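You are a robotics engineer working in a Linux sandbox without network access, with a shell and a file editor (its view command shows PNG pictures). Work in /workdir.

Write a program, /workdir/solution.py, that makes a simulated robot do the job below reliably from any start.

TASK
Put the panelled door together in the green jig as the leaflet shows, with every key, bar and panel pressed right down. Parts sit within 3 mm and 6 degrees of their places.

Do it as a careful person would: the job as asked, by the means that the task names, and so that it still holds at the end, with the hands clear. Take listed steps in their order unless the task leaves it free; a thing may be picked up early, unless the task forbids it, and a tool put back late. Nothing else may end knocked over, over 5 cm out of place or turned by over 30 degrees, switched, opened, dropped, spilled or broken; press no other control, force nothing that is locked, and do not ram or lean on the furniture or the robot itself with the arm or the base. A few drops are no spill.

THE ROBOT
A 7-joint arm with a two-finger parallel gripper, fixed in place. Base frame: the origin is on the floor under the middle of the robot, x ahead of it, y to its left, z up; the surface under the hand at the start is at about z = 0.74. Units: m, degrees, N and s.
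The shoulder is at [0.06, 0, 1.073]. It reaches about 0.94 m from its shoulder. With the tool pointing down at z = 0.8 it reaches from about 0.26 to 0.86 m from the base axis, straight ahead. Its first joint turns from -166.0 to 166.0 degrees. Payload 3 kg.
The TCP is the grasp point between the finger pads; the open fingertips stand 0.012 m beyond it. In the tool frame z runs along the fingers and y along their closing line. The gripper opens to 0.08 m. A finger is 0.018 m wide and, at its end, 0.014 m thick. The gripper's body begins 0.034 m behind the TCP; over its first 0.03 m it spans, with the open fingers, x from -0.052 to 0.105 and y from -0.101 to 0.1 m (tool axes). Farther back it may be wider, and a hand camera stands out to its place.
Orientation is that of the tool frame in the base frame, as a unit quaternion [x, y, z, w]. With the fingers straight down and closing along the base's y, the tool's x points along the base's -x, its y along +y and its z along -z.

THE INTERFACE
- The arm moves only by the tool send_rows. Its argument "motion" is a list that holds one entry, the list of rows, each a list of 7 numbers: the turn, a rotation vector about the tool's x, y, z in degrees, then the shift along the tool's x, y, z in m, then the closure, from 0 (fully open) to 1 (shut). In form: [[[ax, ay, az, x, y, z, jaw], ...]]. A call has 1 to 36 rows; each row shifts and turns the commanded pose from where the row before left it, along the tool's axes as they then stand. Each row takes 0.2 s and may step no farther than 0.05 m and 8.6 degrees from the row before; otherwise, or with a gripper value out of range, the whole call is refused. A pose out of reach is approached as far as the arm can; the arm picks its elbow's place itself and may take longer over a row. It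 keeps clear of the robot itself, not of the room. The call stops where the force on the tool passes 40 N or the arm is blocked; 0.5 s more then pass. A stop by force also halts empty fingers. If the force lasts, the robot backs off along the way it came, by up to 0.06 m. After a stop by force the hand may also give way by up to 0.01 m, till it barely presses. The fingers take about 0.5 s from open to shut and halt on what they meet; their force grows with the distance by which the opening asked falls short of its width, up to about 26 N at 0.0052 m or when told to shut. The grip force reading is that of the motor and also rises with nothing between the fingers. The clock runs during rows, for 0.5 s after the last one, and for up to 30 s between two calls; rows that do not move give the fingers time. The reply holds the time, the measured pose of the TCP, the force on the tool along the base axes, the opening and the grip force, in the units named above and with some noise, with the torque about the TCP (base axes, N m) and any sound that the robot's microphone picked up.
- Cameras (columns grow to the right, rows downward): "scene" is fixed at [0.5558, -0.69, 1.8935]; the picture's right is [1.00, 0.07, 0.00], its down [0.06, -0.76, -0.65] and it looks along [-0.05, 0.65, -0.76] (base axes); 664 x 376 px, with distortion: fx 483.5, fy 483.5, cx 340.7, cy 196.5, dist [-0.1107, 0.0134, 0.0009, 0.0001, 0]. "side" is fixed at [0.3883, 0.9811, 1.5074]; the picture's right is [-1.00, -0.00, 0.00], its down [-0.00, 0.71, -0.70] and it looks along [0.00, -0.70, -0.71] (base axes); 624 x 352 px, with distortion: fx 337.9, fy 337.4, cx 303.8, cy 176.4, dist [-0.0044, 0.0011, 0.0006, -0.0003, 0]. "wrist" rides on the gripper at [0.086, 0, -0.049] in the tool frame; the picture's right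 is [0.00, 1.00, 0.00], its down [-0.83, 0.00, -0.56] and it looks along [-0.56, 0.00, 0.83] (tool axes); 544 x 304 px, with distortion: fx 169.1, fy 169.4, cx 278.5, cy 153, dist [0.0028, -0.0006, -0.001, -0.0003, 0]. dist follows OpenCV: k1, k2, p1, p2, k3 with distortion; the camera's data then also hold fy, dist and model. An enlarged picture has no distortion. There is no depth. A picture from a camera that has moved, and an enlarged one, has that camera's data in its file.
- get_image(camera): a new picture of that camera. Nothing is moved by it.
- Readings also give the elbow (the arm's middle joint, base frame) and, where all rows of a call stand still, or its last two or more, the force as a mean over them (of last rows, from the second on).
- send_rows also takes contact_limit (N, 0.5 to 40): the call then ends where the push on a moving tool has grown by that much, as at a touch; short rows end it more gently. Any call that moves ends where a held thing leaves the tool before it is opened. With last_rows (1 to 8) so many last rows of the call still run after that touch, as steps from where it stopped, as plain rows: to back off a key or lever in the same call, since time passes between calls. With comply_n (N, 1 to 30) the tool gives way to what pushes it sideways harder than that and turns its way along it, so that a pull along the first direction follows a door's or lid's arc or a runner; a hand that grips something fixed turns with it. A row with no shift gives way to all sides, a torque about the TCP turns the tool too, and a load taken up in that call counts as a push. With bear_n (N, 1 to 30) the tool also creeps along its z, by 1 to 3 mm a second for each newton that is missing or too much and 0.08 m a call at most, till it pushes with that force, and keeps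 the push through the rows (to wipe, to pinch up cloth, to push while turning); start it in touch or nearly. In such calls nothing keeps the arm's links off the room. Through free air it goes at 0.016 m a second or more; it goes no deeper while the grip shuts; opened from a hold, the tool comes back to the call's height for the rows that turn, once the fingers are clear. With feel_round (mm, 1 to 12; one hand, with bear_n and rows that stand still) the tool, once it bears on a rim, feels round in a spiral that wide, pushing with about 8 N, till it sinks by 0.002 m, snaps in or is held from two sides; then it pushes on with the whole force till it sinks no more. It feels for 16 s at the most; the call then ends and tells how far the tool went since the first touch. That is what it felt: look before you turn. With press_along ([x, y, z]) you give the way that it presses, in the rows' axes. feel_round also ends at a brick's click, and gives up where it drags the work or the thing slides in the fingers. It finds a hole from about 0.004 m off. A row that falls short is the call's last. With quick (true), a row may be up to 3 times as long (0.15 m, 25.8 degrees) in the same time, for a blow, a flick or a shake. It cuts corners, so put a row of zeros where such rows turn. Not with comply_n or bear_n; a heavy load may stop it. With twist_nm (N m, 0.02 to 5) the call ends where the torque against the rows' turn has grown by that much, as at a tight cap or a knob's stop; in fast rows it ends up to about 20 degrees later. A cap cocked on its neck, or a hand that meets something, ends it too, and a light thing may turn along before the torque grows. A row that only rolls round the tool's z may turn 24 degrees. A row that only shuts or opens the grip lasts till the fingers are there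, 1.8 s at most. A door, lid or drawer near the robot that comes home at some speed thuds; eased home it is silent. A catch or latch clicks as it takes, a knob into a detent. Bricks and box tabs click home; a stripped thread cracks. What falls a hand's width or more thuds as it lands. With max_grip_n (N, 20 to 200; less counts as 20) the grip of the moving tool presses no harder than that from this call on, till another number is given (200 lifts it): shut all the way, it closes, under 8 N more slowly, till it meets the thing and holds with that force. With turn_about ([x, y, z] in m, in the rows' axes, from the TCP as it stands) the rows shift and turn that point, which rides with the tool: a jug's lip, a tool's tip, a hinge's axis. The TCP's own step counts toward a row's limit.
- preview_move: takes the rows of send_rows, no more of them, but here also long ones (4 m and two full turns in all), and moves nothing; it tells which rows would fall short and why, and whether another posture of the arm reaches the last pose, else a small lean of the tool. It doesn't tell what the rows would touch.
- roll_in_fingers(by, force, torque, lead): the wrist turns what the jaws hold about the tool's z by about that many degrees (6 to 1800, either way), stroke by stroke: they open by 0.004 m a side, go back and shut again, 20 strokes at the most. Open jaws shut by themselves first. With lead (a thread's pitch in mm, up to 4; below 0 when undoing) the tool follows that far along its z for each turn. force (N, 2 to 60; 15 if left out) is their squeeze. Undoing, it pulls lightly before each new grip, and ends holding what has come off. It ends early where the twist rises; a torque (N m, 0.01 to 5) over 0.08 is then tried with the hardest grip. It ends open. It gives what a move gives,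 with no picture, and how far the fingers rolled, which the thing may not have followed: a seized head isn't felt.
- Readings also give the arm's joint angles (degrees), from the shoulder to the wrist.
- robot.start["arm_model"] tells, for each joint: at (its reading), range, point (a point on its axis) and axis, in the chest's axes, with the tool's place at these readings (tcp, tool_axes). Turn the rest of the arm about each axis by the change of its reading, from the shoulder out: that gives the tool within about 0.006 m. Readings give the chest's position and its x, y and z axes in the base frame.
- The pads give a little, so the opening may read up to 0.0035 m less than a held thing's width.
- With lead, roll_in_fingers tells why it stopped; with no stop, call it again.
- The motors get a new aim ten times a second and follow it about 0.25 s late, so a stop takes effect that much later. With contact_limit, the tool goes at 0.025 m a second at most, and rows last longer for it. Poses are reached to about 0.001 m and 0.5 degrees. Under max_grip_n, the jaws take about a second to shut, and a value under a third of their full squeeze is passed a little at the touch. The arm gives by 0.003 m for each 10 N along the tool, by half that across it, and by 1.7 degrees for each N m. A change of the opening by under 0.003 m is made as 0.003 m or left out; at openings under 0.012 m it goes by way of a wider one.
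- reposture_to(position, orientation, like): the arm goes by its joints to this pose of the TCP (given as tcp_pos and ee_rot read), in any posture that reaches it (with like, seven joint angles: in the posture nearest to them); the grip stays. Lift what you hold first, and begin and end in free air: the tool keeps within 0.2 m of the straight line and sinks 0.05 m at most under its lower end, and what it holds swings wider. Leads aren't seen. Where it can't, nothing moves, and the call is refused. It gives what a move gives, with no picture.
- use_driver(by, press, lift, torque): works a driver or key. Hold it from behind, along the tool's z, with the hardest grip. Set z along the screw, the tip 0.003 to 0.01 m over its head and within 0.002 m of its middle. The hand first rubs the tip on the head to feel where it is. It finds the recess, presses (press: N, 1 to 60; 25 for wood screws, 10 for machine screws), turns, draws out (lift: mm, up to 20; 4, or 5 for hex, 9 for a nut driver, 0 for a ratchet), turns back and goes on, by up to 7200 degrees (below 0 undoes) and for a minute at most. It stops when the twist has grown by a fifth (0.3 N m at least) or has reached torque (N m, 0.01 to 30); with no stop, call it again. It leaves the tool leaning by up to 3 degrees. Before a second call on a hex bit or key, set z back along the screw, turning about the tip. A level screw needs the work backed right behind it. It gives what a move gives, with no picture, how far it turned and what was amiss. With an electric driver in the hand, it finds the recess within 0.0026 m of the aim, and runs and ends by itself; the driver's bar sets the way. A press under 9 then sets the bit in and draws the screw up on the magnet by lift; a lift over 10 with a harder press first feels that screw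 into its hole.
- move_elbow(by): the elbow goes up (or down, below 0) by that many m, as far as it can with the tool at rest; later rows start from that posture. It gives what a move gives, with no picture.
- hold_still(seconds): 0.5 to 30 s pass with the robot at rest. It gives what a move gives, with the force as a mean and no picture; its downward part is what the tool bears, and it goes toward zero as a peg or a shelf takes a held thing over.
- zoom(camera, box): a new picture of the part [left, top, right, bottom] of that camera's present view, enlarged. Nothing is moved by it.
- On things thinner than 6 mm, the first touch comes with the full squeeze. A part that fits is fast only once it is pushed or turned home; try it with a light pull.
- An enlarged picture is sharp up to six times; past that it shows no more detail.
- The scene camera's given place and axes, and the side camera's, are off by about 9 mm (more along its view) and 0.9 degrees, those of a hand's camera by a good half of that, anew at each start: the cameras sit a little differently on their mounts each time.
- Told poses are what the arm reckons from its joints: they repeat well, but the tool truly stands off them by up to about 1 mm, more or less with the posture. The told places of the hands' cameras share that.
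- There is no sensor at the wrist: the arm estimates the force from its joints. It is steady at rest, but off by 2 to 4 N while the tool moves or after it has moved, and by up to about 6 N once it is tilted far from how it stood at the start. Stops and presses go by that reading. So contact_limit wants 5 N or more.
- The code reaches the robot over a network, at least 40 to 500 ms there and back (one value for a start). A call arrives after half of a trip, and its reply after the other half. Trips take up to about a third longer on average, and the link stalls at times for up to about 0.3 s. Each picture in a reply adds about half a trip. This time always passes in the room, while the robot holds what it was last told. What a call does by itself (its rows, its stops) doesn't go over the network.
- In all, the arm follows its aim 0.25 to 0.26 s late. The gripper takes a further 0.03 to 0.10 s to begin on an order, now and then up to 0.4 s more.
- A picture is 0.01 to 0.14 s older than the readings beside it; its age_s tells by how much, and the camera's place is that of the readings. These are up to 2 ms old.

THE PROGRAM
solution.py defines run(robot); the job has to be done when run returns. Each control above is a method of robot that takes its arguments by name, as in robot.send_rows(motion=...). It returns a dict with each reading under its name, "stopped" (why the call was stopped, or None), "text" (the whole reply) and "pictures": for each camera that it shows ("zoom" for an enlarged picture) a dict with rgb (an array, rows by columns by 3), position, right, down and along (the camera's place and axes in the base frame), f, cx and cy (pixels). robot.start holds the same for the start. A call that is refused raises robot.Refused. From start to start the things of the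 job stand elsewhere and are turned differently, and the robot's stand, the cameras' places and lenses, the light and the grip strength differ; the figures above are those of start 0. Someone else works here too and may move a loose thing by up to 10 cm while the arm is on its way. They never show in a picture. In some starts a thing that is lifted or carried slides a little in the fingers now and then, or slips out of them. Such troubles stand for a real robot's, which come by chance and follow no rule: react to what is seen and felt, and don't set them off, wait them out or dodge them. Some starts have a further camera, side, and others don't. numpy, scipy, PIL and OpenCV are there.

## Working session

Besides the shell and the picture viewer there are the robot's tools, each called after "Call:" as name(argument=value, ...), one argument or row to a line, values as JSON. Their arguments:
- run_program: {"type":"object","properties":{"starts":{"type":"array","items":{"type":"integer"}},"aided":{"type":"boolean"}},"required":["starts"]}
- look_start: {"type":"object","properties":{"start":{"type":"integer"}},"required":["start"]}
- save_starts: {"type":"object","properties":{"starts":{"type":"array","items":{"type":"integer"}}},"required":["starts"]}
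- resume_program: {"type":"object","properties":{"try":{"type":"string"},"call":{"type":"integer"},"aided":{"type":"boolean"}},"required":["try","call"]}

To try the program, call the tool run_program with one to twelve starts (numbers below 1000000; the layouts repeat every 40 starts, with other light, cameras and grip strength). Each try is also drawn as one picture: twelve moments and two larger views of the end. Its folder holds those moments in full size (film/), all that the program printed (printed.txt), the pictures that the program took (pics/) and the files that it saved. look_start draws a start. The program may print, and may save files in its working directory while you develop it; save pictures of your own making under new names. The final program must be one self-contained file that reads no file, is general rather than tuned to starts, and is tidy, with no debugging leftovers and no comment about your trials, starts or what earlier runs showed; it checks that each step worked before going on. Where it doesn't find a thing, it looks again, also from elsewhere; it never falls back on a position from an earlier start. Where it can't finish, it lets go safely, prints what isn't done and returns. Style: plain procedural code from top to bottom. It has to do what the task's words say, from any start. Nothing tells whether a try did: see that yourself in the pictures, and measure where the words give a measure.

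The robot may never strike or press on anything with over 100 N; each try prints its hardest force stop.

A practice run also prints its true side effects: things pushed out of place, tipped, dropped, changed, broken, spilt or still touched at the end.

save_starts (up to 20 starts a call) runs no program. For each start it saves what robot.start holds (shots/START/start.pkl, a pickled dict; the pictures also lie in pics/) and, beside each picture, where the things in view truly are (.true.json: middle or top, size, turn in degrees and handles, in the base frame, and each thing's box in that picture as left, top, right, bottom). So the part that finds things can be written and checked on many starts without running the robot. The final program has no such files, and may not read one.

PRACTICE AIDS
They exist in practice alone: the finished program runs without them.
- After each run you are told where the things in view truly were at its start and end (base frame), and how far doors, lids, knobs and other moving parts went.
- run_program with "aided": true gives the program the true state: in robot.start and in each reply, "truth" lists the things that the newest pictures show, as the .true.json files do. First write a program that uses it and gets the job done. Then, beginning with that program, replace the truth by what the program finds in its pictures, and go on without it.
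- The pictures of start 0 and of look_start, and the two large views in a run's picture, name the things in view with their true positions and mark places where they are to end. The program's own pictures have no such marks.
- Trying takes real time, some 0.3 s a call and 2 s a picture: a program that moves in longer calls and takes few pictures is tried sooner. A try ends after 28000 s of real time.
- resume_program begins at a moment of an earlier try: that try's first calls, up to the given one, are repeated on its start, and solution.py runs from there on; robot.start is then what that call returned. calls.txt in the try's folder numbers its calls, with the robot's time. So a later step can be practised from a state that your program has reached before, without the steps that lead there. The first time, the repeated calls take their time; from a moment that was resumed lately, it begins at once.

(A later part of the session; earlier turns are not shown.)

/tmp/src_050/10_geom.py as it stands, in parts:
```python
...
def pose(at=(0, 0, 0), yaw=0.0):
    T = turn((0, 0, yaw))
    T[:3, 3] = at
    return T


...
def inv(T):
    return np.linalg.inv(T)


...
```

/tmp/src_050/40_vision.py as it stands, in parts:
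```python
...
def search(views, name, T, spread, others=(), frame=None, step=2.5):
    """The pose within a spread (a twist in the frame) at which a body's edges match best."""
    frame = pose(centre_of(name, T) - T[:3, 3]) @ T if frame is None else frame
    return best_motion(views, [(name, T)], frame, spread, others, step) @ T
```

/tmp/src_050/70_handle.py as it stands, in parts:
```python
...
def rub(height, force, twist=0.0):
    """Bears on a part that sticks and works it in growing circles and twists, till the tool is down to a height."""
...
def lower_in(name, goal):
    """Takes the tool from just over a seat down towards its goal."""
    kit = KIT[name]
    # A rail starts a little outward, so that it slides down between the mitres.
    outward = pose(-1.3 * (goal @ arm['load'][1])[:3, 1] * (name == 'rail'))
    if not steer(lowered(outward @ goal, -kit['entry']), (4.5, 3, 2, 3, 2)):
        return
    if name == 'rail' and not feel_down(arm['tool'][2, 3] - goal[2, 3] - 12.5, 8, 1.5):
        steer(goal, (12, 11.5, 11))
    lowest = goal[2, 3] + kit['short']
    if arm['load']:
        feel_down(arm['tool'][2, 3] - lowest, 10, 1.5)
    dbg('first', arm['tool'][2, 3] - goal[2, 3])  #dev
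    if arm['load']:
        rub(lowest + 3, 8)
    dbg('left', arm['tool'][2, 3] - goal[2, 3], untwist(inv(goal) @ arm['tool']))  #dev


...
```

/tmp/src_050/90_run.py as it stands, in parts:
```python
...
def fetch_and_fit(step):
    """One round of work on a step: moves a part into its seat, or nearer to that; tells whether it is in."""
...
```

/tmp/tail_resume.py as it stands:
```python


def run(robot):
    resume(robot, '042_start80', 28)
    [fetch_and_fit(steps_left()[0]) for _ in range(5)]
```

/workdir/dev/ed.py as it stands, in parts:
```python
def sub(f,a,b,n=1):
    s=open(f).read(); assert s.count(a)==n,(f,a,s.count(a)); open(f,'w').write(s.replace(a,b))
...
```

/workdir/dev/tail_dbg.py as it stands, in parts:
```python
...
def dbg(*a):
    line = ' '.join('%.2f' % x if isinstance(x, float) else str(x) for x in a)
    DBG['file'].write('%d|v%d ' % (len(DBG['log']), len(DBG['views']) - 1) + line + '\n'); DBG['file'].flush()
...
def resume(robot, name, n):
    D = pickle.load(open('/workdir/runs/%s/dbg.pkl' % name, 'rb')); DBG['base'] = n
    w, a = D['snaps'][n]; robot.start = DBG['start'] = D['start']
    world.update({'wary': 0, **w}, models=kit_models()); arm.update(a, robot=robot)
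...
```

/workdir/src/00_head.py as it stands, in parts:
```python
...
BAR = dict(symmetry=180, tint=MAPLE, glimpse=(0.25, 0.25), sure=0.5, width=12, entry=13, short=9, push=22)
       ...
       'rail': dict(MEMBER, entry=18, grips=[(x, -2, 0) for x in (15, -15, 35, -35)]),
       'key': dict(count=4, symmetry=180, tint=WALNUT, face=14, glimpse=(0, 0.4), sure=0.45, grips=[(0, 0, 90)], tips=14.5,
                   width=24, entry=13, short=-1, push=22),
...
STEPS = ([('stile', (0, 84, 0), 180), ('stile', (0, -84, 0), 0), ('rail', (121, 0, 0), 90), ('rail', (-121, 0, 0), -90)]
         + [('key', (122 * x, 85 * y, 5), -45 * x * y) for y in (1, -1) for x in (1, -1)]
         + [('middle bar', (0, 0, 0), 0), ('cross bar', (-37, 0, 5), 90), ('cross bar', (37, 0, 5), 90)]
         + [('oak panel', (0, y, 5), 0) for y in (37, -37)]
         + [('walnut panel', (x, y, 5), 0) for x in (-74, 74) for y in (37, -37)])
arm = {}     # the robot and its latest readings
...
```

```bash
cd /workdir && sed -i "s/glimpse=(0, 0.4), sure=0.45/glimpse=(0, 0.4), sure=0.5/" src/00_head.py && python - <<'E'
import re,glob,numpy as np,collections
for f in sorted(glob.glob('runs/04[1-9]_*/dbg.txt')+glob.glob('runs/050_*/dbg.txt')+glob.glob('runs/039_*/dbg.txt')):
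    last=None;pend=None
    for l in open(f):
        m=re.search(r'examine (.*?) \[.*\] ([\d.]+) ([\d.]+) moved',l)
        if m: last=(m.group(1),float(m.group(3)),m.group(2))
        if ' plan ' in l and last: pend=last; pl=l
        m=re.search(r' grip ([\d.]+)',l)
        if m and pend:
            w={'key':24,'stile':36,'rail':36,'middle bar':12,'cross bar':12}.get(pend[0],34)
            if abs(float(m.group(1))-w)>2.5 and '050_start14' not in f and '050_start8' not in f: print(f[5:-8],pend,pl.split('plan')[1][:6],pl.strip()[-28:],l.strip()[:90])
            pend=None
E
```

```text
039_start65 ('key', 0.72, '90.78')  shift -0.  ] (np.float64(14.0), 8) 223|v51 grip 12.50 [ 0.44  0.17 -0.59  0.36  0.19  0.03] [ 1.6 -0.6 -1.5]
039_start65 ('key', 0.83, '90.05')  shift  0.  ] (np.float64(14.0), 8) 243|v55 grip 12.80 [-0.09 -0.23 -0.1   0.23  0.   -0.01] [ 2.4  0.2 -0.1]
042_start80 ('stile', 0.96, '0.33')  fit [  19.   0. 180.   0.] (36, 5) 38|v16 grip 41.00 [ -0.13   0.51 -11.56   0.    -0.     0.1 ] [ 1.4 -0.4 -0.3]
042_start80 ('stile', 0.96, '0.44')  fit [ 19.   0. 180.   0.] (36, 10) 57|v22 grip 46.00 [  0.13  -0.03 -11.41  -0.21  -0.09   0.08] [ 0.7 -0.3  1.2]
042_start80 ('stile', 0.93, '0.39')  fit [ 19.   0. 180.   0.] (36, 10) 110|v45 grip 46.00 [ -0.32   0.07 -10.71  -0.11  -0.04  -0.06] [0.8 0.9 0.7]
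042_start80 ('stile', 0.91, '0.42')  fit [ 19.   0. 180.   0.] (36, 10) 125|v49 grip 46.00 [  0.89   0.17 -10.51  -0.36  -0.02  -0.06] [-0.2 -0.1  0.8]
042_start80 ('stile', 0.95, '0.38')  fit [ 19.   0. 180.   0.] (36, 10) 140|v53 grip 45.80 [  0.46   0.56 -11.13  -0.47  -0.07  -0.1 ] [ 1.4 -1.7  1.6]
044_start80 ('stile', 0.94, '0.38')  fit [  19.   0. 180.   0.] (36, 5) 10|v2 grip 41.00 [  0.03   0.37 -10.88  -0.32  -0.13  -0.31] [ 0.3 -2.2  4.1]
045_start86 ('key', 0.81, '90.05')  shift -0.  ] (np.float64(14.0), 8) 228|v54 grip 12.50 [-0.45 -0.25 -0.42 -0.2  -0.17  0.16] [0.3 1.6 1.4]
045_start86 ('key', 0.78, '90.19')  shift  0.  ] (np.float64(14.0), 8) 252|v58 grip 12.60 [-0.01 -0.22  0.08 -0.02  0.11  0.11] [ 0.3 -1.8  1.1]
045_start91 ('rail', 0.94, '0.04')  fit [ 19.   0. 180.   0.] (36, 10) 114|v29 grip 45.90 [ -0.07  -0.19 -13.29   0.04  -0.11  -0.03] [-0.2  0.5  0.1]
050_start0 ('middle bar', 0.8, '1.72')  fit [ 19.   0. 180.   0.] (12, 10) 400|v90 grip 22.10 [ 0.35 -0.52 -7.03  0.11  0.04 -0.03] [-2.3  1.5 -0.9]
050_start1 ('key', 0.55, '89.87')  shift at64(14.000000002061554), 8) 358|v82 grip 0.00 [-0.14 -0.03 -0.1   0.11 -0.02 -0.11] [-2.1 -1.8  1.4]
050_start9 ('key', 0.74, '89.37')  shift at64(14.000000002061554), 8) 387|v98 grip 12.70 [-0.33  0.12 -0.19 -0.27 -0.09 -0.08] [ 1.  -0.8  2.5]
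```

```bash
cd /workdir && awk "/===== 8 /{f=1} f" runs/050_start14/dbg.txt | grep -E 'LOST|plan|examine.* 0\.[5-9][0-9] moved|grip|rolled|slid|load' | cut -c1-150 | head -44; echo;  awk "/===== 7 /{f=1} /===== 8 /{f=0} f" runs/050_start1/dbg.txt | grep -E 'LOST|plan|examine|grip|last' | cut -c1-150; echo;  awk "/===== 8 /{f=1} /===== 9 /{f=0} f" runs/050_start0/dbg.txt | grep -E 'LOST|plan|examine|grip|last|slid' | cut -c1-150
```

```text
322|v68 examine middle bar [ 426.82 -364.99  747.53] 2.70 0.79 moved 2.31
322|v68 plan fit [  0.   0.  19.   0. 180.   0.] (12, 10)
329|v69 grip 11.20 [-0.19 -0.46  0.03 -0.11 -0.   -0.26] [-0.2 -0.6  0.7]
349|v77 examine middle bar [ 461.59 -207.01  779.35] 110.25 0.77 moved 3.67
349|v77 plan shift [-2.18 21.08  9.   89.91  4.64  4.64] (np.float64(18.000000000000114), 8)
356|v78 grip 3.80 [-0.58 -0.18 -0.32 -0.1   0.07  0.08] [-1.5 -1.6  3. ]
405|v101 examine middle bar [ 465.73 -209.66  780.32] 111.88 0.73 moved 6.03
405|v101 plan shift [-2.2  21.13  9.   89.91  4.67  4.67] (np.float64(18.00000000000002), 8)
412|v102 grip 3.80 [ 0.47 -0.55 -0.3   0.06  0.   -0.57] [-0.4  0.4  4.3]
489|v139 examine middle bar [ 469.18 -210.99  779.43] 112.67 0.83 moved 4.98
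489|v139 plan shift [-2.59 22.28  9.   89.89  5.21  5.21] (np.float64(18.000000000000014), 8)
496|v140 grip 3.80 [ 0.78 -1.1  -0.12  0.2  -0.01 -0.09] [-1.2  0.8  2.1]
505|v143 examine middle bar [ 474.1  -211.68  777.5 ] 109.15 0.72 moved 6.78
505|v143 plan shift [-2.45 21.86  9.   89.9   5.01  5.01] (np.float64(18.000000000000014), 8)
512|v144 grip 3.80 [-0.11 -1.29 -0.21  0.26  0.   -0.43] [-3.9 -0.1  3.4]
521|v147 examine middle bar [ 479.77 -211.87  774.09] 109.27 0.59 moved 11.61
525|v149 examine middle bar [ 477.69 -211.71  778.22] 109.49 0.83 moved 4.63
525|v149 plan shift [-2.52 22.06  9.   89.89  5.11  5.11] (np.float64(18.000000000000018), 8)
532|v150 grip 3.80 [ 1.   -1.83 -0.43  0.38 -0.03 -0.34] [-4.7  0.9  7. ]
541|v153 examine middle bar [ 481.76 -211.51  774.35] 109.38 0.56 moved 9.60
545|v155 examine middle bar [ 480.09 -211.78  778.2 ] 109.65 0.76 moved 4.21
545|v155 plan shift [-2.73 22.66  9.   89.88  5.39  5.39] (np.float64(18.000000000000068), 8)
552|v156 grip 0.00 [-0.06 -0.13 -0.06  0.03  0.2  -0.13] [-0.8 -0.5  1.5]
560|v159 examine middle bar [ 479.89 -211.23  779.16] 109.38 0.75 moved 4.43
560|v159 plan shift [-2.81 24.28  9.   88.84 16.95 16.95] (np.float64(18.000000000000043), 8)
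567|v160 grip 0.00 [-0.88 -0.39 -1.09  0.14 -0.13 -0.13] [-2.2  0.7  4.2]
576|v163 examine middle bar [ 481.38 -211.34  776.06] 109.54 0.60 moved 8.47
580|v165 examine middle bar [ 480.35 -211.25  778.67] 109.53 0.89 moved 2.82
580|v165 plan shift [  11.87   26.32    9.     -8.84 -123.01  123.01] (np.float64(18.00000000000003), 8)
587|v166 grip 0.00 [ 0.38  0.14  0.22  0.18 -0.17  0.09] [-0.4 -1.9  0.5]
596|v169 examine middle bar [ 481.42 -211.1   776.63] 109.54 0.56 moved 8.02
600|v171 examine middle bar [ 480.32 -211.25  778.6 ] 109.52 0.91 moved 2.28
600|v171 plan shift [-62.17  18.33   9.    87.48  24.87  24.87] (np.float64(18.000000000000014), 8)
607|v172 grip 17.00 [ 0.14 -0.64  0.12 -0.24  0.17 -0.1 ] [-0.3  0.2  1.6]
610|v173 load [0.82 0.81 0.81] [ 0.04 -0.17 -0.1   0.07  0.11 -0.16]

329|v76 examine key [283.41 155.77 747.68] 0.24 0.81 moved 3.63
329|v76 plan fit [   0.      0.     26.5  -127.28  127.28    0.  ] (24, 10)
333|v77 last look [283.43 155.72 748.39] 0.33 0.35
337|v77 grip 23.10 [ 0.09 -0.45 -0.11 -0.16  0.2  -0.26] [-1.4 -2.3  1.6]
347|v79 examine key [389.49 -55.24 784.88] 42.65 0.31 moved 22.01
351|v81 examine key [382.37 -53.4  784.83] 89.87 0.55 moved 14.53
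351|v81 plan shift [-13.53  -0.    12.53  -0.    90.13   0.  ] (np.float64(14.000000002061554), 8)
354|v82 last look [383.47 -53.93 784.2 ] 90.15 0.30
358|v82 grip 0.00 [-0.14 -0.03 -0.1   0.11 -0.02 -0.11] [-2.1 -1.8  1.4]
366|v85 examine key [479.73   2.84 748.03] 91.47 0.61 moved 15.07
370|v87 examine key [479.72   3.04 747.9 ] 90.38 0.67 moved 0.22
370|v87 plan shift [  0.    -8.57  12.56 -69.56 -69.56 -69.1 ] (np.float64(24.000000000000014), 8)
373|v88 last look [455.23   8.05 747.73] 90.66 0.55
377|v88 grip 22.70 [-0.03  0.26 -4.44 -0.15  0.05 -0.09] [-1.8 -1.3  0.9]
389|v91 examine key [434.6  256.86 754.63] 87.79 0.65 moved 0.88
389|v91 plan shift [ -0.    11.74  21.85 102.93 102.93 -39.3 ] (np.float64(24.000000000000014), 8)
393|v92 last look [434.88 256.6  754.96] 87.44 0.62
397|v92 grip 23.10 [-0.36 -0.03  0.29  0.09 -0.04  0.08] [-2.6 -3.5  0.1]
410|v95 examine key [445.64 251.69 748.5 ] 0.20 0.84 moved 3.06
410|v95 plan fit [  0.     0.    26.5  127.28 127.28  -0.  ] (24, 10)
413|v96 last look [446.17 251.59 748.6 ] 0.01 0.85
417|v96 grip 23.10 [ 0.    0.07 -0.4   0.11  0.23  0.27] [-1.4 -0.4  2. ]

355|v77 examine middle bar [686.77 110.36 748.03] 2.72 0.76 moved 2.75
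355|v77 plan fit [  0.   0.  19.   0. 180.   0.] (12, 10)
358|v78 last look [686.66 110.03 747.95] 2.01 0.69
362|v78 grip 11.40 [ 0.42 -0.58 -0.25  0.   -0.   -0.03] [-0.1  0.3  2.3]
370|v80 examine middle bar [604.19 194.47 781.39] 179.64 0.20 moved 21.61
376|v83 examine middle bar [663.66 139.89 752.31] 109.20 0.71 moved 14.33
380|v85 examine middle bar [663.78 139.53 750.94] 109.59 0.85 moved 1.48
380|v85 plan None None None
385|v85 slid [ 12.08 -43.35   0.  ] [ 12.08 -42.66 -12.28] [-2.2  1.6  2.2] None
390|v87 examine middle bar [666.25 122.21 750.01] 80.59 0.58 moved 28.35
394|v89 examine middle bar [659.24 129.05 739.97] 1.72 0.80 moved 2.78
394|v89 plan fit [-60.   0.  19.   0. 180.   0.] (12, 10)
397|v90 last look [659.14 129.14 739.97] 1.25 0.85
400|v90 grip 22.10 [ 0.35 -0.52 -7.03  0.11  0.04 -0.03] [-2.3  1.5 -0.9]
409|v93 examine middle bar [659.32 129.15 739.55] 1.39 0.76 moved 8.47
413|v95 examine middle bar [659.35 129.02 739.98] 1.90 0.79 moved 0.43
413|v95 plan shift [ -60.     -0.     19.04    0.   -179.99    0.  ] (np.float64(11.800000000000502), 4)
416|v96 last look [659.23 129.08 739.78] 1.27 0.82
420|v96 grip 11.40 [-0.21 -0.1  -1.18 -0.04  0.09 -0.  ] [-0.3 -1.1  3.1]
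432|v99 examine middle bar [242.08 522.73 749.55] 21.77 0.47 moved 3.06
436|v101 examine middle bar [246.43 518.96 748.3 ] 1.29 0.60 moved 2.71
436|v101 plan fit [  0.   0.  19.   0. 180.   0.] (12, 10)
439|v102 last look [246.49 518.42 748.7 ] 0.44 0.44
443|v102 grip 11.40 [ 0.25 -0.31  0.1   0.26 -0.02  0.08] [-1.2 -0.1  1.3]
481|v107 examine middle bar [531.28 267.66 761.17] 3.46 0.70 moved 5.17
498|v107 plan fit [  0.   0.  19.   0. 180.   0.] (12, 10)
501|v108 last look [531.55 268.05 760.07] 3.93 0.69
505|v108 grip 11.50 [ 0.14  0.21  0.01  0.11  0.09 -0.21] [-1.7  1.   0.9]
```

```bash
cd /workdir && awk -F'|' '$1>=443 && $1<=552' runs/050_start0/dbg.txt | grep -v steer | cut -c1-150 | head -75
```

```text
443|v102 grip 11.40 [ 0.25 -0.31  0.1   0.26 -0.02  0.08] [-1.2 -0.1  1.3]
443|v102 roomiest [-0.24 -0.01  0.01]
446|v103 load [0.79 0.86 0.86] [ 0.24  0.05  0.28 -0.16  0.09  0.  ]
448|v104 load [0.88 0.89 0.89] [ 0.14 -0.01  0.14 -0.08  0.17 -0.01]
448|v104 door [ 0.61 -0.57  0.06  0.01  0.    0.  ]
449|v104 BAR M (16, 17) send_rows
450|v104 BAR M (15, 16) send_rows
451|v104 BAR M (13, 15) send_rows
452|v104 BAR M (14, 16) send_rows
453|v104 BAR M (13, 15) send_rows
454|v104 BAR M (10, 13) send_rows
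454|v104 feel 5.88 short 3.37 [ 0.2 -0.1  7.4] None
454|v104 first 12.48
455|v104 rub 1.20 8 [0.92 0.05 2.97] over 0.08 [-0.1 -0.1  6.8] None
456|v104 BAR M (9, 13) send_rows
456|v104 rub 1.80 8 [ 0.   0.  -0.3] over -0.22 [-0.7  0.1  7. ] None
456|v104 left 11.78 [  0.16  -1.03 -11.78   0.18  -0.26   0.28]
457|v105 load [0.81 0.83 0.84] [ 0.02 -0.03 -0.01 -0.05 -0.31  0.  ]
457|v105 off [ 1.18  1.16 12.89]
463|v105 feel 23.19 short 8.99 [-0.8  1.3  1.6] stopped in row 10: the force on the tool
463|v105 touch 11.79
464|v105 bear 8 11.29 [-1.9 -0.9  6.4] None
465|v105 rub 1.20 8 [-0.1  0.2 -0.6] over 9.99 [-3.1 -2.4  9.8] None
466|v105 rub 1.80 8 [ 0.1 -0.5 -0.1] over 9.89 [-1.8 -2.2 10.4] None
467|v105 BAR M (8, 13) send_rows
467|v105 rub 2.40 8 [ 0.6  0.4 -0.1] over 9.79 [-0.9 -3.2  8.4] None
468|v105 bear 15 10.79 [-2.  -3.  15.1] None
469|v105 rub 1.20 15 [ 0.6  0.4 -0.8] over 8.99 [-2.3 -3.9 16.9] None
470|v105 BAR M (7, 13) send_rows
470|v105 rub 1.80 15 [-0.5 -0.6  0. ] over 8.99 [-1.7 -1.9 14.1] None
471|v105 BAR M (6, 13) send_rows
471|v105 rub 2.40 15 [ 0.3 -0.5 -0.3] over 8.69 [-3.2 -3.7 17.3] None
472|v105 bear 22 9.69 [-3.8 -6.  21.6] None
473|v105 BAR M (5, 13) send_rows
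473|v105 rub 1.20 22 [ 1.4  1.8 -0.7] over 7.99 [ 0.  -0.5 22.1] None
474|v105 BAR M (3, 13) send_rows
474|v105 rub 1.80 22 [-0.8 -0.7 -0.8] over 7.19 [-1.4 -4.8 21.3] None
475|v105 BAR M (1, 13) send_rows
475|v105 rub 2.40 22 [-0.1 -0.3 -0.5] over 6.69 [-1.8 -5.5 23.8] None
477|v105 press 7.89
477|v105 -- call 477
481|v107 examine middle bar [531.28 267.66 761.17] 3.46 0.70 moved 5.17
481|v107 off [ 2.51  2.77 13.71]
484|v107 feel 22.89 short 6.59 [-0.4 -0.4  1.4] stopped in row 12: the force on the tool
484|v107 touch 9.69
485|v107 bear 8 9.49 [ 1.3 -1.1  7. ] None
486|v107 rub 1.20 8 [ 0.2  0.  -0.6] over 7.89 [-0.9 -1.7  9.3] None
487|v107 rub 1.80 8 [ 0.  -0.6 -0.1] over 7.79 [-1.8 -3.6  8.6] None
488|v107 rub 2.40 8 [0.2 0.  0.2] over 7.99 [-1.8 -3.3  8.9] None
489|v107 bear 15 8.69 [-2.5 -4.6 14.9] None
490|v107 rub 1.20 15 [ 0.6  0.8 -0.8] over 7.19 [-1.1 -4.7 18. ] None
491|v107 rub 1.80 15 [-0.8 -0.7  0. ] over 7.19 [-2.5 -3.6 15.3] None
492|v107 BAR M (0, 13) send_rows
492|v107 rub 2.40 15 [0.4 0.  0.1] over 7.29 [-1.  -6.5 18.2] None
493|v107 bear 22 8.19 [-1.5 -4.7 22.6] None
494|v107 rub 1.20 22 [ 1.3  1.3 -1. ] over 6.29 [-1.5 -2.9 22.1] None
495|v107 rub 1.80 22 [ 0.   0.1 -0.1] over 6.19 [-1.1 -2.3 22.8] None
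496|v107 rub 2.40 22 [-0.6 -1.   0. ] over 6.19 [-3.  -3.1 22.6] None
498|v107 press 7.39
498|v107 plan fit [  0.   0.  19.   0. 180.   0.] (12, 10)
501|v108 last look [531.55 268.05 760.07] 3.93 0.69
504|v108 feel 15 short 0.07 [-0.4  0.9  1.6] None
505|v108 grip 11.50 [ 0.14  0.21  0.01  0.11  0.09 -0.21] [-1.7  1.   0.9]
505|v108 roomiest [-0.24 -0.01  0.01]
508|v109 load [0.82 0.82 0.6 ] [ 0.03 -0.03 -0.03 -0.31  0.1   0.29]
510|v110 load [0.78 0.76 0.87] [ 0.05  0.01 -0.1  -0.21  0.12 -0.06]
510|v110 door [ 0.73 -0.97  0.15 -0.    0.    0.01]
511|v110 BAR M (17, 18) send_rows
512|v110 BAR R+ (14, 20, 3) send_rows
512|v110 BAR M (16, 16) send_rows
513|v110 BAR R+ (7, 11, 3) send_rows
513|v110 BAR M (8, 9) send_rows
513|v110 feel 7.26 short -0.38 [-1.1  1.9  1.7] None
513|v110 first 8.36
513|v110 left 8.36 [-0.08 -0.07 -8.36 -0.08 -0.05 -0.19]
```

```bash
cd /workdir && cat > dev/multi.py <<'E'
import re,glob,sys,collections
N=collections.Counter()
for f in sorted(sum((glob.glob(f'/workdir/runs/{r}_*/dbg.txt') for r in sys.argv[1:]),[])):
    for sec in re.split(r'\n(?=\d+\|v\d+ =====)',open(f).read())[1:]:
        name=sec.split('\n')[0].split('===== ')[1]; N[name.split(' ',1)[1]]+=1
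        ev=[]
        for l in sec.split('\n'):
            if 'LOST' in l or 'DROP' in l: ev.append('drop')
            if ' plan fit' in l: ev.append('fit')
            if ' door ' in l: ev.append('door')
            m=re.search(r' press (\S+)',l)
            if m and not -3.5<float(m.group(1))<2: ev.append('P%s'%m.group(1))
        if any(e[0]=='P' for e in ev) or ev.count('door')>1: print(f.split('/')[-2],name,' '.join(ev)[:150])
print(N)
E
python dev/multi.py 041 042 045 049 050
```

```text
045_start80 8 middle bar fit door fit door P19.31 fit door door P15.01 fit door door
045_start80 9 cross bar fit door door door P13.83 fit door door door fit door door door fit door P12.33 fit door P12.53
045_start92 10 cross bar fit drop fit door P5.16 P5.26 fit door door door fit door P5.16 P5.26 fit door door door fit door P5.06 P5.36 fit door P5.06 P5.26 fit door P5.26 P5.0
045_start94 10 cross bar fit drop fit drop P10.42
045_start97 9 cross bar fit drop fit door P10.30 fit fit drop fit fit fit fit fit
049_start91 8 middle bar fit fit door P7.69 P7.49 fit door
049_start96 10 cross bar fit door door
049_start97 10 cross bar fit door door door fit door door door fit door door door fit door door door fit door door door fit door door door fit door door door fit door door doo
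050_start0 8 middle bar fit drop fit fit door P7.89 P7.39 fit door
050_start1 10 cross bar fit drop fit door door P4.72 fit door
050_start12 8 middle bar fit door P7.58 P7.48 fit door
050_start9 10 cross bar fit door P8.96 fit door
050_start9 11 oak panel fit door P-9.40 P-9.50 fit door
Counter({'key': 114, 'walnut panel': 72, 'stile': 70, 'rail': 58, 'cross bar': 46, 'oak panel': 36, 'middle bar': 26, 'final': 18})
```

```bash
cd /workdir && g() { awk "/===== $2 /{f=1} /===== $(($2+1)) /{f=0} f" runs/$1/dbg.txt | grep -E "$3" | cut -c1-140 | head -$4; }; P='grip|last look|load|door|BAR|first|left|off|roomiest|press|touch|steer'; echo 91; g 049_start91 8 "$P" 36; echo 12; g 050_start12 8 "$P" 30; diff <(sed -n '/^def pick_up/,/^def let_go/p' /tmp/src_045/70_handle.py) <(sed -n '/^def pick_up/,/^def let_go/p' src/70_handle.py)
```

```text
91
394|v83 off [295.14 208.84   7.31]
397|v84 last look [641.73  37.16 748.85] 1.34 0.23
403|v87 off [260.26 254.33   7.06]
406|v88 last look [602.35  -7.7  747.73] 1.25 0.83
407|v88 steer [-0.35  0.02  0.   -0.07]
408|v88 steer [-0.25  0.02  0.   -0.07]
410|v88 grip 11.40 [-0.62 -0.14 -0.07  0.09 -0.21  0.07] [0.3 1.5 1.1]
410|v88 roomiest [-0.43 -0.05  0.  ]
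413|v89 load [0.55 0.84 0.88] [ 0.15 -0.1   1.75  0.01  0.06 -0.14]
415|v90 load [0.85 0.85 0.87] [ 0.11 -0.01 -0.02 -0.   -0.01  0.  ]
415|v90 door [-0.53 -0.65  0.39 -0.    0.01 -0.  ]
416|v90 BAR M (17, 18) send_rows
416|v90 steer [-0.35  0.09  0.    0.3 ]
417|v90 BAR M (16, 17) send_rows
417|v90 steer [ 0.45 -0.31  0.   -0.22]
418|v90 BAR M (15, 15) send_rows
418|v90 steer [-0.65 -0.11  0.   -0.22]
419|v90 BAR M (16, 16) send_rows
419|v90 steer [ 0.55 -0.31  0.   -0.22]
420|v90 BAR M (15, 15) send_rows
420|v90 steer [-0.35  0.49  0.    0.3 ]
421|v90 BAR M (10, 13) send_rows
421|v90 first 11.62
421|v90 left 11.62 [ -0.44  -0.31 -11.62   0.01  -0.36  -0.25]
422|v91 load [0.81 0.82 0.85] [ 0.04  0.01 -0.05  0.   -0.18 -0.  ]
422|v91 off [ 0.55  1.26 12.52]
428|v91 BAR M (9, 13) send_rows
428|v91 touch 11.89
430|v91 BAR M (8, 13) send_rows
431|v91 BAR M (6, 13) send_rows
433|v91 BAR M (5, 13) send_rows
434|v91 BAR M (0, 13) send_rows
442|v91 press 7.69
450|v95 off [ 1.9   2.34 12.6 ]
453|v95 touch 9.49
467|v95 press 7.49
12
378|v88 off [303.74 210.47   6.68]
381|v89 last look [609.24  70.68 748.41] 2.23 0.78
382|v89 steer [-0.12 -0.03  0.   -0.07]
383|v89 steer [-0.02 -0.13  0.   -0.07]
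385|v89 grip 11.20 [-0.11  0.03 -0.1  -0.21 -0.09  0.07] [-0.4  0.2  1.3]
385|v89 roomiest [-0.23 -0.03 -0.  ]
388|v90 load [0.81 0.88 0.89] [-0.03 -0.41 -0.27  0.04  0.24 -0.1 ]
390|v91 load [0.85 0.86 0.87] [-0.04 -0.02 -0.2   0.02  0.04  0.01]
390|v91 door [ 0.53 -0.18  0.44 -0.    0.01  0.02]
391|v91 BAR M (17, 18) send_rows
391|v91 steer [ 0.17  0.12  0.   -0.25]
392|v91 BAR M (15, 17) send_rows
392|v91 steer [-0.23  0.22  0.    0.16]
393|v91 BAR M (8, 13) send_rows
393|v91 first 10.72
393|v91 left 10.72 [ -0.59  -0.34 -10.71   0.06  -0.42  -0.16]
394|v92 load [0.8  0.81 0.85] [-0.05  0.01 -0.1  -0.07 -0.22 -0.03]
394|v92 off [ 0.57  1.24 12.2 ]
400|v92 touch 11.68
402|v92 BAR M (6, 13) send_rows
403|v92 BAR M (4, 13) send_rows
404|v92 BAR M (2, 13) send_rows
405|v92 BAR M (0, 13) send_rows
414|v92 press 7.58
422|v96 off [ 2.28  2.18 13.58]
425|v96 touch 9.48
439|v96 press 7.48
442|v97 last look [462.26 268.77 760.08] 4.02 0.48
443|v97 steer [-0.4   0.68  0.    0.09]
444|v97 steer [-0.6   0.18  0.    0.09]
27,28c27
<     skew = (yaw_of(grip @ pose(yaw=90)) + 45) % 90 - 45 if 'panel' in name else 0
<     if arm['jaw'] < 1 or not -3.5 < arm['opening'] - width < 1.5 + abs(skew) / 2:
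---
>     if arm['jaw'] < 1 or not -3.5 < arm['opening'] - width < max(1.5, play - 8):
33,34c32,33
<     held = inv(arm['tool']) @ T @ pose(yaw=skew)
<     arm['load'] = (name, pose((0, (inv(grip) - held)[1, 3], 0)) @ held)
---
>     held = inv(arm['tool']) @ T
>     arm['load'] = (name, levelled(name, pose((0, (inv(grip) - held)[1, 3], 0)) @ held, axis=1))
```

```bash
cd /workdir && cat > dev/barstat.py <<'E'
import re,glob,sys
for kind in ('middle bar','cross bar'):
  rows=[]
  for f in sorted(sum((glob.glob(f'/workdir/runs/{r}_*/dbg.txt') for r in sys.argv[1:]),[])):
    for sec in re.split(r'\n(?=\d+\|v\d+ =====)',open(f).read())[1:]:
        if kind not in sec.split('\n')[0] or ' first ' not in sec: continue
        s=sec[sec.index(' first '):]; pre=sec[:sec.index(' first ')]
        g=lambda p,t=s:(re.search(p,t) or [0,'-'])[1]
        bar=re.findall(r'BAR [MX][AB]? (\(.*?\))',pre)[-1:] ; feel=re.findall(r'feel .*?\[(.*?)\] (\w)',pre)[-1]
        rows.append((float(g(r'first (\S+)')),f.split('/')[-2][1:].replace('_start','/'),'left',g(r'left (\S+)'),*bar,'F',feel[0].split()[-1],feel[1],'off',' '.join(g(r'off \[(.*?)\]').split()),'touch',g(r'touch (\S+)'),'P',g(r'press (\S+)')))
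  print(kind,len(rows))
  for r in sorted(rows)[::-1][:int(22)]: print(*r)
  print([r[0] for r in sorted(rows)[::-1][22:]])
E
python dev/barstat.py 039 041 042 045 049 050
```

```text
middle bar 32
12.48 50/0 left 11.78 (10, 13) F 7.4 N off 1.18 1.16 12.89 touch 11.79 P 7.89
11.62 49/91 left 11.62 (10, 13) F 5.3 N off 0.55 1.26 12.52 touch 11.89 P 7.69
11.52 42/95 left 11.52 (10, 13) F 6.3 N off 0.69 0.6 12.61 touch 11.90 P 0.10
11.51 45/88 left 11.51 (9, 13) F 6.5 N off 0.31 0.28 12.38 touch 12.40 P 0.10
11.49 45/94 left 11.49 (9, 13) F 6.2 N off 1.17 0.38 13.56 touch 12.34 P 0.24
11.05 50/9 left 11.05 (11, 11) F 4.6 N off 0.86 0.47 11.91 touch 10.16 P -0.04
11.05 45/84 left 11.05 (10, 12) F 5.1 N off 0.76 0.22 11.33 touch 10.24 P -0.16
11.04 49/94 left 11.04 (10, 11) F 4. N off 0.45 0.4 11.17 touch 9.42 P 0.02
10.97 45/83 left 10.97 (10, 11) F 1.4 N off 0.42 0.58 11.46 touch 8.17 P 0.17
10.94 45/89 left 10.94 (10, 11) F 2.8 N off 0.82 0.8 11.55 touch 9.66 P 0.16
10.75 39/73 left 10.75 (10, 11) F 4.4 N off 0.4 0.19 11.34 touch 8.78 P -0.02
10.73 45/80 left 10.73 (10, 11) F 3.9 N off 0.65 0.45 10.62 touch 25.01 P 19.31
10.72 50/12 left 10.72 (8, 13) F 5.7 N off 0.57 1.24 12.2 touch 11.68 P 7.58
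10.63 49/96 left 10.63 (10, 11) F 1.7 N off 0.68 0.32 11.25 touch 6.75 P 0.05
10.62 49/97 left 10.62 (9, 10) F 4.1 N off 0.85 0.67 10.83 touch 7.15 P 0.15
10.59 50/4 left 10.59 (10, 11) F 1.1 N off 0.52 0.2 10.99 touch 7.13 P -0.17
10.58 50/5 left 10.58 (10, 11) F 3.7 N off 0.75 0.4 10.7 touch 9.17 P 0.17
10.57 49/80 left 10.57 (10, 10) F 3. N off 0.62 0.31 11.11 touch 8.17 P 0.07
10.54 39/50 left 10.54 (10, 11) F 5.5 N off 0.95 0.35 10.96 touch 9.10 P 0.20
10.38 45/97 left 10.38 (10, 11) F 2.4 N off 0.81 0.39 11.09 touch 6.50 P -0.00
10.37 39/65 left 10.37 (10, 10) F 3.8 N off 0.74 0.29 10.9 touch 0.20 P 0.10
10.33 39/58 left 10.33 (9, 10) F 4. N off 1.31 0.29 11.18 touch 8.26 P 0.06
[10.17, 10.16, 10.15, 10.13, 10.02, 10.01, 9.91, 9.86, 9.74, 9.49]
cross bar 60
13.77 45/80 left 13.47 (12, 16) F 0.4 s off 1.1 0.57 13.61 touch 14.53 P 13.83
13.07 39/50 left 9.77 (12, 13) F 0.3 s off 0.84 1.25 9.83 touch 8.78 P -0.22
12.78 42/95 left 11.98 (12, 13) F 7.6 N off 0.2 0.75 12.02 touch 11.00 P -0.30
12.45 45/89 left 10.75 (12, 13) F -0.2 s off 1.07 0.91 12.51 touch 11.36 P 0.26
12.43 50/9 left 11.83 (12, 12) F 7.8 N off 0.68 0.78 12.18 touch 11.80 P 0.10
12.37 50/0 left 10.37 (12, 12) F 2.1 s off 0.6 1.1 10.32 touch 10.18 P -0.12
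12.33 45/83 left 11.93 (12, 12) F 7. N off 0.38 0.47 12.01 touch 11.49 P -0.01
12.28 49/80 left 11.18 (11, 11) F 6.7 N off 0.6 0.38 11.9 touch 10.57 P -0.13
12.27 39/53 left 10.37 (12, 12) F 5.6 N off 0.12 0.77 10.86 touch 10.63 P -0.17
12.26 49/91 left 10.76 (12, 12) F 6. N off 0.65 0.16 11.15 touch 10.69 P -0.01
12.21 45/99 left 11.81 (12, 13) F 6.2 N off 1.05 1.77 13.17 touch 12.42 P -0.08
12.2 39/73 left 9.40 (12, 13) F 6.8 N off 0.81 0.99 10.32 touch 9.79 P -0.11
12.19 45/92 left 11.29 (12, 12) F 7.6 N off 0.62 1.07 11.94 touch 11.60 P 0.10
12.18 49/96 left 11.28 (12, 13) F 0.1 s off 0.57 0.63 11.7 touch 11.71 P 0.11
12.11 49/91 left 10.71 (12, 12) F 0.1 s off 0.63 0.89 11.49 touch 10.99 P -0.11
12.11 39/58 left 0.61 (11, 12) F 1.1 s off 0.61 0.93 1.01 touch 0.11 P -0.09
12.07 49/92 left 8.37 (12, 13) F -1.4 s off 0.62 0.75 11.77 touch 10.07 P -0.13
12.01 50/9 left 11.91 (12, 13) F 1.5 s off 0.6 1.45 12.56 touch 12.66 P 8.96
12.01 50/1 left 11.81 (12, 12) F 9.2 N off 0.62 0.53 11.95 touch 11.66 P 0.06
12.0 45/88 left 11.70 (12, 12) F 4.7 N off 0.39 0.08 11.68 touch 11.83 P -0.07
11.97 49/80 left 11.97 (11, 12) F 6. N off 0.38 0.49 12.15 touch 11.15 P 0.15
11.95 50/5 left 11.95 (12, 12) F 9.6 N off 0.47 0.53 12.18 touch 12.17 P 0.37
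[11.93, 11.9, 11.89, 11.89, 11.87, 11.86, 11.85, 11.76, 11.76, 11.75, 11.73, 11.69, 11.69, 11.67, 11.64, 11.58, 11.55, 11.52, 11.52, 11.52, 11.5, 11.4, 11.3, 11.28, 11.22, 11.19, 11.14, 11.12, 10.98, 10.96, 10.94, 10.86, 10.79, 10.75, 10.48, 10.32, 9.99, 9.65]
```

```bash
cd /workdir && python - <<'E'
exec(open('dev/ed.py').read())
sub('src/70_handle.py','''        rub(lowest + 3, 8)
''','''        # A bar is twisted as well, so that both of its ends find their notches.
        rub(lowest + (0.5 if name == 'middle bar' else 3), 8, 0.6 * ('bar' in name))
''')
E
grep -A1 '===== 8' runs/050_start12/dbg.txt
cat > dev/tail_m.py <<'E'


real_lower = lower_in
OFFS = {}


def lower_in(name, goal):
    if name in OFFS and OFFS[name]:
        x, y, yaw = OFFS[name].pop(0)
        P = goal @ arm['load'][1]
        goal = P @ pose((x, y, 0), yaw) @ inv(P) @ goal
    real_lower(name, goal)


def trial(steps, middle, cross=()):
    OFFS.update({'middle bar': list(middle), 'cross bar': list(cross)})
    for step in steps:
        dbg('=====', step, STEPS[step][0])
        print(step, fetch_and_fit(step))
E
cat > resume2.sh <<'E'
#!/bin/bash
# usage: resume2.sh TAIL TRY CALL statement
cd /workdir
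(cat $1; printf "\n\ndef run(robot):\n    resume(robot, '$2', $3)\n    $4\n") > /tmp/tail_resume.py
./build.sh /tmp/tail_resume.py
E
chmod +x resume2.sh
```

```text
372|v85 ===== 8 middle bar
372|v85 -- call 372
```

```bash
cd /workdir && ./resume2.sh dev/tail_m.py 050_start12 372 "trial((8, 9, 10), [(0, 0.4, 0.45)], [(0, 0.7, 0.7), (0, -1.6, 0)])"
```

```text
1720 solution.py
```

Call:
resume_program(
  try="050_start12",
  call=372,
  aided=true,
)

```text
start 12: the program ran to its end; ended at 852 s after 214 calls; force stops 0; side effects: none; picture: runs/051_start12/film.png
truly, at the start (base frame, m): long mitred stile middle [0.16, 0.539, 0.757], turned 44.0 degrees; short mitred rail middle [0.285, 0.471, 0.757], turned 44.0 degrees; short cross bar middle [0.626, 0.025, 0.754], turned 45.0 degrees; long mitred stile middle [0.208, 0.49, 0.757], turned 44.0 degrees; short mitred rail middle [0.333, 0.423, 0.757], turned 44.0 degrees; short cross bar middle [0.654, -0.003, 0.754], turned 45.0 degrees; long middle bar middle [0.609, 0.07, 0.757], turned 45.0 degrees; walnut panel middle [0.66, -0.15, 0.758], turned -45.0 degrees; walnut panel middle [0.766, -0.044, 0.758], turned -45.0 degrees; oak panel middle [0.713, -0.097, 0.758], turned -45.0 degrees; oak panel middle [0.779, 0.073, 0.758], turned -45.0 degrees; walnut panel middle [0.819, 0.009, 0.758], turned -45.0 degrees; walnut panel middle [0.602, -0.107, 0.758], turned -45.0 degrees; butterfly key middle [0.16, 0.339, 0.76], turned -56.0 degrees; butterfly key middle [0.199, 0.299, 0.76], turned -48.0 degrees; butterfly key middle [0.192, 0.371, 0.76], turned -40.0 degrees
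truly, at the end (base frame, m): long mitred stile middle [0.405, 0.207, 0.763], turned -45.0 degrees; short mitred rail middle [0.379, 0.352, 0.763], turned -135.0 degrees; short cross bar middle [0.438, 0.292, 0.765], turned 45.0 degrees; long mitred stile middle [0.524, 0.326, 0.763], turned 135.0 degrees; short mitred rail middle [0.55, 0.181, 0.763], turned 45.0 degrees; short cross bar middle [0.491, 0.24, 0.766], turned 45.0 degrees; long middle bar middle [0.464, 0.266, 0.763], turned 135.0 degrees; walnut panel middle [0.66, -0.15, 0.758], turned -45.0 degrees; walnut panel middle [0.766, -0.044, 0.758], turned -45.0 degrees; oak panel middle [0.713, -0.097, 0.758], turned -45.0 degrees; oak panel middle [0.779, 0.073, 0.758], turned -45.0 degrees; walnut panel middle [0.819, 0.009, 0.758], turned -45.0 degrees; walnut panel middle [0.602, -0.107, 0.758], turned -45.0 degrees; butterfly key middle [0.318, 0.292, 0.772], turned -90.0 degrees; butterfly key middle [0.438, 0.412, 0.772], turned 0.0 degrees; butterfly key middle [0.49, 0.12, 0.771], turned 0.0 degrees
8 True
9 True
10 True
real 908 s; cpu 13 s; MB 204 calls 214 placed 11
```

```bash
cd /workdir && cat > dev/ins.sh <<'E'
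awk '/ first /{f=1} / touch /{f=0; t=1} /=====/{print; p=0} f&&/first|rub|left|off|BAR/{print} t&&/ press /{print; t=0}' runs/$1/dbg.txt | cut -d' ' -f2- | cut -c1-100
E
bash dev/ins.sh 051_start12
```

```text
===== 8 middle bar
first 10.15
BAR M (3, 5) send_rows
rub 1.20 8 [ 0.02  0.2  -4.8 ] over -5.15 [-0.7 -0.9  6.3] None
left 4.35 [ 0.54 -0.41 -4.36  0.09 -0.05 -0.05]
off [0.83 0.29 4.55]
BAR M (0, 0) send_rows
press 0.08
press -0.20
press -0.10
===== 9 cross bar
first 12.61
rub 1.20 8 [ 0.2  0.2 -0.1] over 0.51 [-0.3  1.6  7.1] None
rub 1.80 8 [-0.2 -0.4 -0.3] over 0.21 [-3.2 -2.2  9. ] None
BAR XA (5, 12) send_rows
rub 2.40 8 [ 0.  -0.6 -4.4] over -4.19 [-0.4 -2.4  4.3] None
left 7.81 [ 0.18 -0.68 -7.81 -0.02 -0.57  0.42]
off [ 0.39  0.69 12.81]
BAR XA (1, 12) send_rows
press -0.26
press 0.16
press 0.04
===== 10 cross bar
first 12.90
rub 1.20 8 [ 0.   0.  -0.1] over 0.80 [-0.3 -1.   9.1] None
rub 1.80 8 [ 0.  -0.4 -0.1] over 0.70 [-1.3 -1.3  8.7] None
BAR XB (9, 11) send_rows
rub 2.40 8 [-1.1  0.8 -2.7] over -2.00 [-2.3  2.1  7.5] None
left 10.00 [ -0.     0.76 -10.     0.15  -0.25   0.02]
off [ 0.44  0.53 11.1 ]
BAR XB (9, 9) send_rows
press -0.22
press 0.06
press 0.24
press -0.17
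press -0.04
press 0.04
```

```bash
cd /workdir && ./resume2.sh dev/tail_m.py 050_start12 372 "trial((8, 9, 10), [(0, -0.5, -0.5)], [(0, -0.7, 0.7), (1.0, 0, 0)])"
```

```text
1720 solution.py
```

Call:
resume_program(
  try="050_start12",
  call=372,
  aided=true,
)

```text
start 12: the program ran to its end; ended at 804 s after 187 calls; force stops 0; side effects: none; picture: runs/052_start12/film.png
truly, at the start (base frame, m): long mitred stile middle [0.16, 0.539, 0.757], turned 44.0 degrees; short mitred rail middle [0.285, 0.471, 0.757], turned 44.0 degrees; short cross bar middle [0.626, 0.025, 0.754], turned 45.0 degrees; long mitred stile middle [0.208, 0.49, 0.757], turned 44.0 degrees; short mitred rail middle [0.333, 0.423, 0.757], turned 44.0 degrees; short cross bar middle [0.654, -0.003, 0.754], turned 45.0 degrees; long middle bar middle [0.609, 0.07, 0.757], turned 45.0 degrees; walnut panel middle [0.66, -0.15, 0.758], turned -45.0 degrees; walnut panel middle [0.766, -0.044, 0.758], turned -45.0 degrees; oak panel middle [0.713, -0.097, 0.758], turned -45.0 degrees; oak panel middle [0.779, 0.073, 0.758], turned -45.0 degrees; walnut panel middle [0.819, 0.009, 0.758], turned -45.0 degrees; walnut panel middle [0.602, -0.107, 0.758], turned -45.0 degrees; butterfly key middle [0.16, 0.339, 0.76], turned -56.0 degrees; butterfly key middle [0.199, 0.299, 0.76], turned -48.0 degrees; butterfly key middle [0.192, 0.371, 0.76], turned -40.0 degrees
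truly, at the end (base frame, m): long mitred stile middle [0.405, 0.206, 0.763], turned -45.0 degrees; short mitred rail middle [0.379, 0.351, 0.763], turned -135.0 degrees; short cross bar middle [0.438, 0.292, 0.766], turned 45.0 degrees; long mitred stile middle [0.523, 0.325, 0.763], turned 135.0 degrees; short mitred rail middle [0.55, 0.181, 0.763], turned 45.0 degrees; short cross bar middle [0.491, 0.24, 0.765], turned 45.0 degrees; long middle bar middle [0.464, 0.266, 0.763], turned 135.0 degrees; walnut panel middle [0.66, -0.15, 0.758], turned -45.0 degrees; walnut panel middle [0.766, -0.044, 0.758], turned -45.0 degrees; oak panel middle [0.713, -0.097, 0.758], turned -45.0 degrees; oak panel middle [0.779, 0.073, 0.758], turned -45.0 degrees; walnut panel middle [0.819, 0.009, 0.758], turned -45.0 degrees; walnut panel middle [0.602, -0.107, 0.758], turned -45.0 degrees; butterfly key middle [0.318, 0.292, 0.772], turned -90.0 degrees; butterfly key middle [0.437, 0.413, 0.772], turned 0.0 degrees; butterfly key middle [0.491, 0.119, 0.771], turned 0.0 degrees
8 True
9 True
10 True
real 348 s; cpu 12 s; MB 203 calls 187 placed 11
```

```bash
cd /workdir && bash dev/ins.sh 052_start12; ./resume2.sh dev/tail_m.py 050_start12 372 "trial((8,), [(0, 0.7, -0.6)])"
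```

```text
===== 8 middle bar
first 11.30
BAR M (5, 13) send_rows
rub 1.20 8 [0.33 0.47 0.09] over -0.30 [-0.4  0.2  5.1] None
left 9.20 [-0.24 -0.49 -9.19  0.26 -0.42  0.04]
off [ 1.28  2.14 11.57]
press 0.18
press -0.40
press -0.40
===== 9 cross bar
first 12.21
BAR XA (11, 12) send_rows
rub 1.20 8 [0.54 0.57 1.62] over -1.29 [ 0.4 -0.2  8.3] None
left 10.71 [ -0.46   0.01 -10.71  -0.21  -0.29   0.08]
off [ 1.68  0.95 11.7 ]
BAR XA (11, 11) send_rows
press -0.36
press 0.06
press 0.04
===== 10 cross bar
first 12.39
BAR XB (11, 13) send_rows
rub 1.20 8 [ 0.2 -0.3 -0.4] over -0.01 [-2.2 -1.   7. ] None
left 11.99 [ -0.4   -0.28 -11.99   0.1   -0.19  -0.32]
off [ 1.53  1.28 12.75]
press -0.32
press 0.16
press -0.06
1720 solution.py
```

Call:
resume_program(
  try="050_start12",
  call=372,
  aided=true,
)

```text
start 12: the program ran to its end; ended at 617 s after 60 calls; force stops 0; side effects: none; picture: runs/053_start12/film.png
truly, at the start (base frame, m): long mitred stile middle [0.16, 0.539, 0.757], turned 44.0 degrees; short mitred rail middle [0.285, 0.471, 0.757], turned 44.0 degrees; short cross bar middle [0.626, 0.025, 0.754], turned 45.0 degrees; long mitred stile middle [0.208, 0.49, 0.757], turned 44.0 degrees; short mitred rail middle [0.333, 0.423, 0.757], turned 44.0 degrees; short cross bar middle [0.654, -0.003, 0.754], turned 45.0 degrees; long middle bar middle [0.609, 0.07, 0.757], turned 45.0 degrees; walnut panel middle [0.66, -0.15, 0.758], turned -45.0 degrees; walnut panel middle [0.766, -0.044, 0.758], turned -45.0 degrees; oak panel middle [0.713, -0.097, 0.758], turned -45.0 degrees; oak panel middle [0.779, 0.073, 0.758], turned -45.0 degrees; walnut panel middle [0.819, 0.009, 0.758], turned -45.0 degrees; walnut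 panel middle [0.602, -0.107, 0.758], turned -45.0 degrees; butterfly key middle [0.16, 0.339, 0.76], turned -56.0 degrees; butterfly key middle [0.199, 0.299, 0.76], turned -48.0 degrees; butterfly key middle [0.192, 0.371, 0.76], turned -40.0 degrees
truly, at the end (base frame, m): long mitred stile middle [0.404, 0.206, 0.763], turned -45.0 degrees; short mitred rail middle [0.378, 0.351, 0.763], turned -135.0 degrees; short cross bar middle [0.626, 0.025, 0.754], turned 45.0 degrees; long mitred stile middle [0.523, 0.326, 0.763], turned 135.0 degrees; short mitred rail middle [0.549, 0.18, 0.763], turned 45.0 degrees; short cross bar middle [0.654, -0.003, 0.754], turned 45.0 degrees; long middle bar middle [0.463, 0.266, 0.763], turned 135.0 degrees; walnut panel middle [0.66, -0.15, 0.758], turned -45.0 degrees; walnut panel middle [0.766, -0.044, 0.758], turned -45.0 degrees; oak panel middle [0.713, -0.097, 0.758], turned -45.0 degrees; oak panel middle [0.779, 0.073, 0.758], turned -45.0 degrees; walnut panel middle [0.819, 0.009, 0.758], turned -45.0 degrees; walnut panel middle [0.602, -0.107, 0.758], turned -45.0 degrees; butterfly key middle [0.317, 0.292, 0.771], turned -90.0 degrees; butterfly key middle [0.438, 0.412, 0.771], turned 2.0 degrees; butterfly key middle [0.489, 0.119, 0.771], turned 0.0 degrees
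8 True
real 107 s; cpu 7 s; MB 206 calls 60 placed 9
```

```bash
cd /workdir && bash dev/ins.sh 053_start12; ./resume2.sh dev/tail_m.py 050_start12 372 "trial((8,), [(1.1, 0, 0)])"
```

```text
===== 8 middle bar
first 13.25
BAR M (7, 8) send_rows
rub 1.20 8 [-0.1 -0.5 -5.9] over -2.15 [ 1.1 -0.3  6. ] None
left 7.35 [ 0.37 -0.41 -7.35  0.01 -0.24 -0.23]
off [0.41 0.45 8.21]
BAR M (6, 6) send_rows
press -0.22
press -0.10
press -0.00
1720 solution.py
```

Call:
resume_program(
  try="050_start12",
  call=372,
  aided=true,
)

```text
start 12: the program ran to its end; ended at 599 s after 45 calls; force stops 0; side effects: none; picture: runs/054_start12/film.png
truly, at the start (base frame, m): long mitred stile middle [0.16, 0.539, 0.757], turned 44.0 degrees; short mitred rail middle [0.285, 0.471, 0.757], turned 44.0 degrees; short cross bar middle [0.626, 0.025, 0.754], turned 45.0 degrees; long mitred stile middle [0.208, 0.49, 0.757], turned 44.0 degrees; short mitred rail middle [0.333, 0.423, 0.757], turned 44.0 degrees; short cross bar middle [0.654, -0.003, 0.754], turned 45.0 degrees; long middle bar middle [0.609, 0.07, 0.757], turned 45.0 degrees; walnut panel middle [0.66, -0.15, 0.758], turned -45.0 degrees; walnut panel middle [0.766, -0.044, 0.758], turned -45.0 degrees; oak panel middle [0.713, -0.097, 0.758], turned -45.0 degrees; oak panel middle [0.779, 0.073, 0.758], turned -45.0 degrees; walnut panel middle [0.819, 0.009, 0.758], turned -45.0 degrees; walnut panel middle [0.602, -0.107, 0.758], turned -45.0 degrees; butterfly key middle [0.16, 0.339, 0.76], turned -56.0 degrees; butterfly key middle [0.199, 0.299, 0.76], turned -48.0 degrees; butterfly key middle [0.192, 0.371, 0.76], turned -40.0 degrees
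truly, at the end (base frame, m): long mitred stile middle [0.404, 0.206, 0.763], turned -45.0 degrees; short mitred rail middle [0.378, 0.352, 0.763], turned -135.0 degrees; short cross bar middle [0.626, 0.025, 0.754], turned 45.0 degrees; long mitred stile middle [0.523, 0.326, 0.763], turned 135.0 degrees; short mitred rail middle [0.549, 0.181, 0.763], turned 45.0 degrees; short cross bar middle [0.654, -0.003, 0.754], turned 45.0 degrees; long middle bar middle [0.462, 0.267, 0.769], turned 135.0 degrees; walnut panel middle [0.66, -0.15, 0.758], turned -45.0 degrees; walnut panel middle [0.766, -0.044, 0.758], turned -45.0 degrees; oak panel middle [0.713, -0.097, 0.758], turned -45.0 degrees; oak panel middle [0.779, 0.073, 0.758], turned -45.0 degrees; walnut panel middle [0.819, 0.009, 0.758], turned -45.0 degrees; walnut panel middle [0.602, -0.107, 0.758], turned -45.0 degrees; butterfly key middle [0.317, 0.292, 0.771], turned -90.0 degrees; butterfly key middle [0.437, 0.412, 0.771], turned 1.0 degrees; butterfly key middle [0.489, 0.12, 0.771], turned 0.0 degrees
8 False
real 95 s; cpu 7 s; MB 203 calls 45 placed 8
```

```bash
cd /workdir && bash dev/ins.sh 054_start12
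```

```text
===== 8 middle bar
first 11.00
BAR M (5, 13) send_rows
rub 1.20 8 [0.17 0.65 0.29] over -0.10 [-2.1  0.1  5.4] None
left 9.40 [ 0.22 -0.66 -9.39  0.04 -0.38  0.07]
off [ 0.33  1.71 11.57]
press 7.58
```

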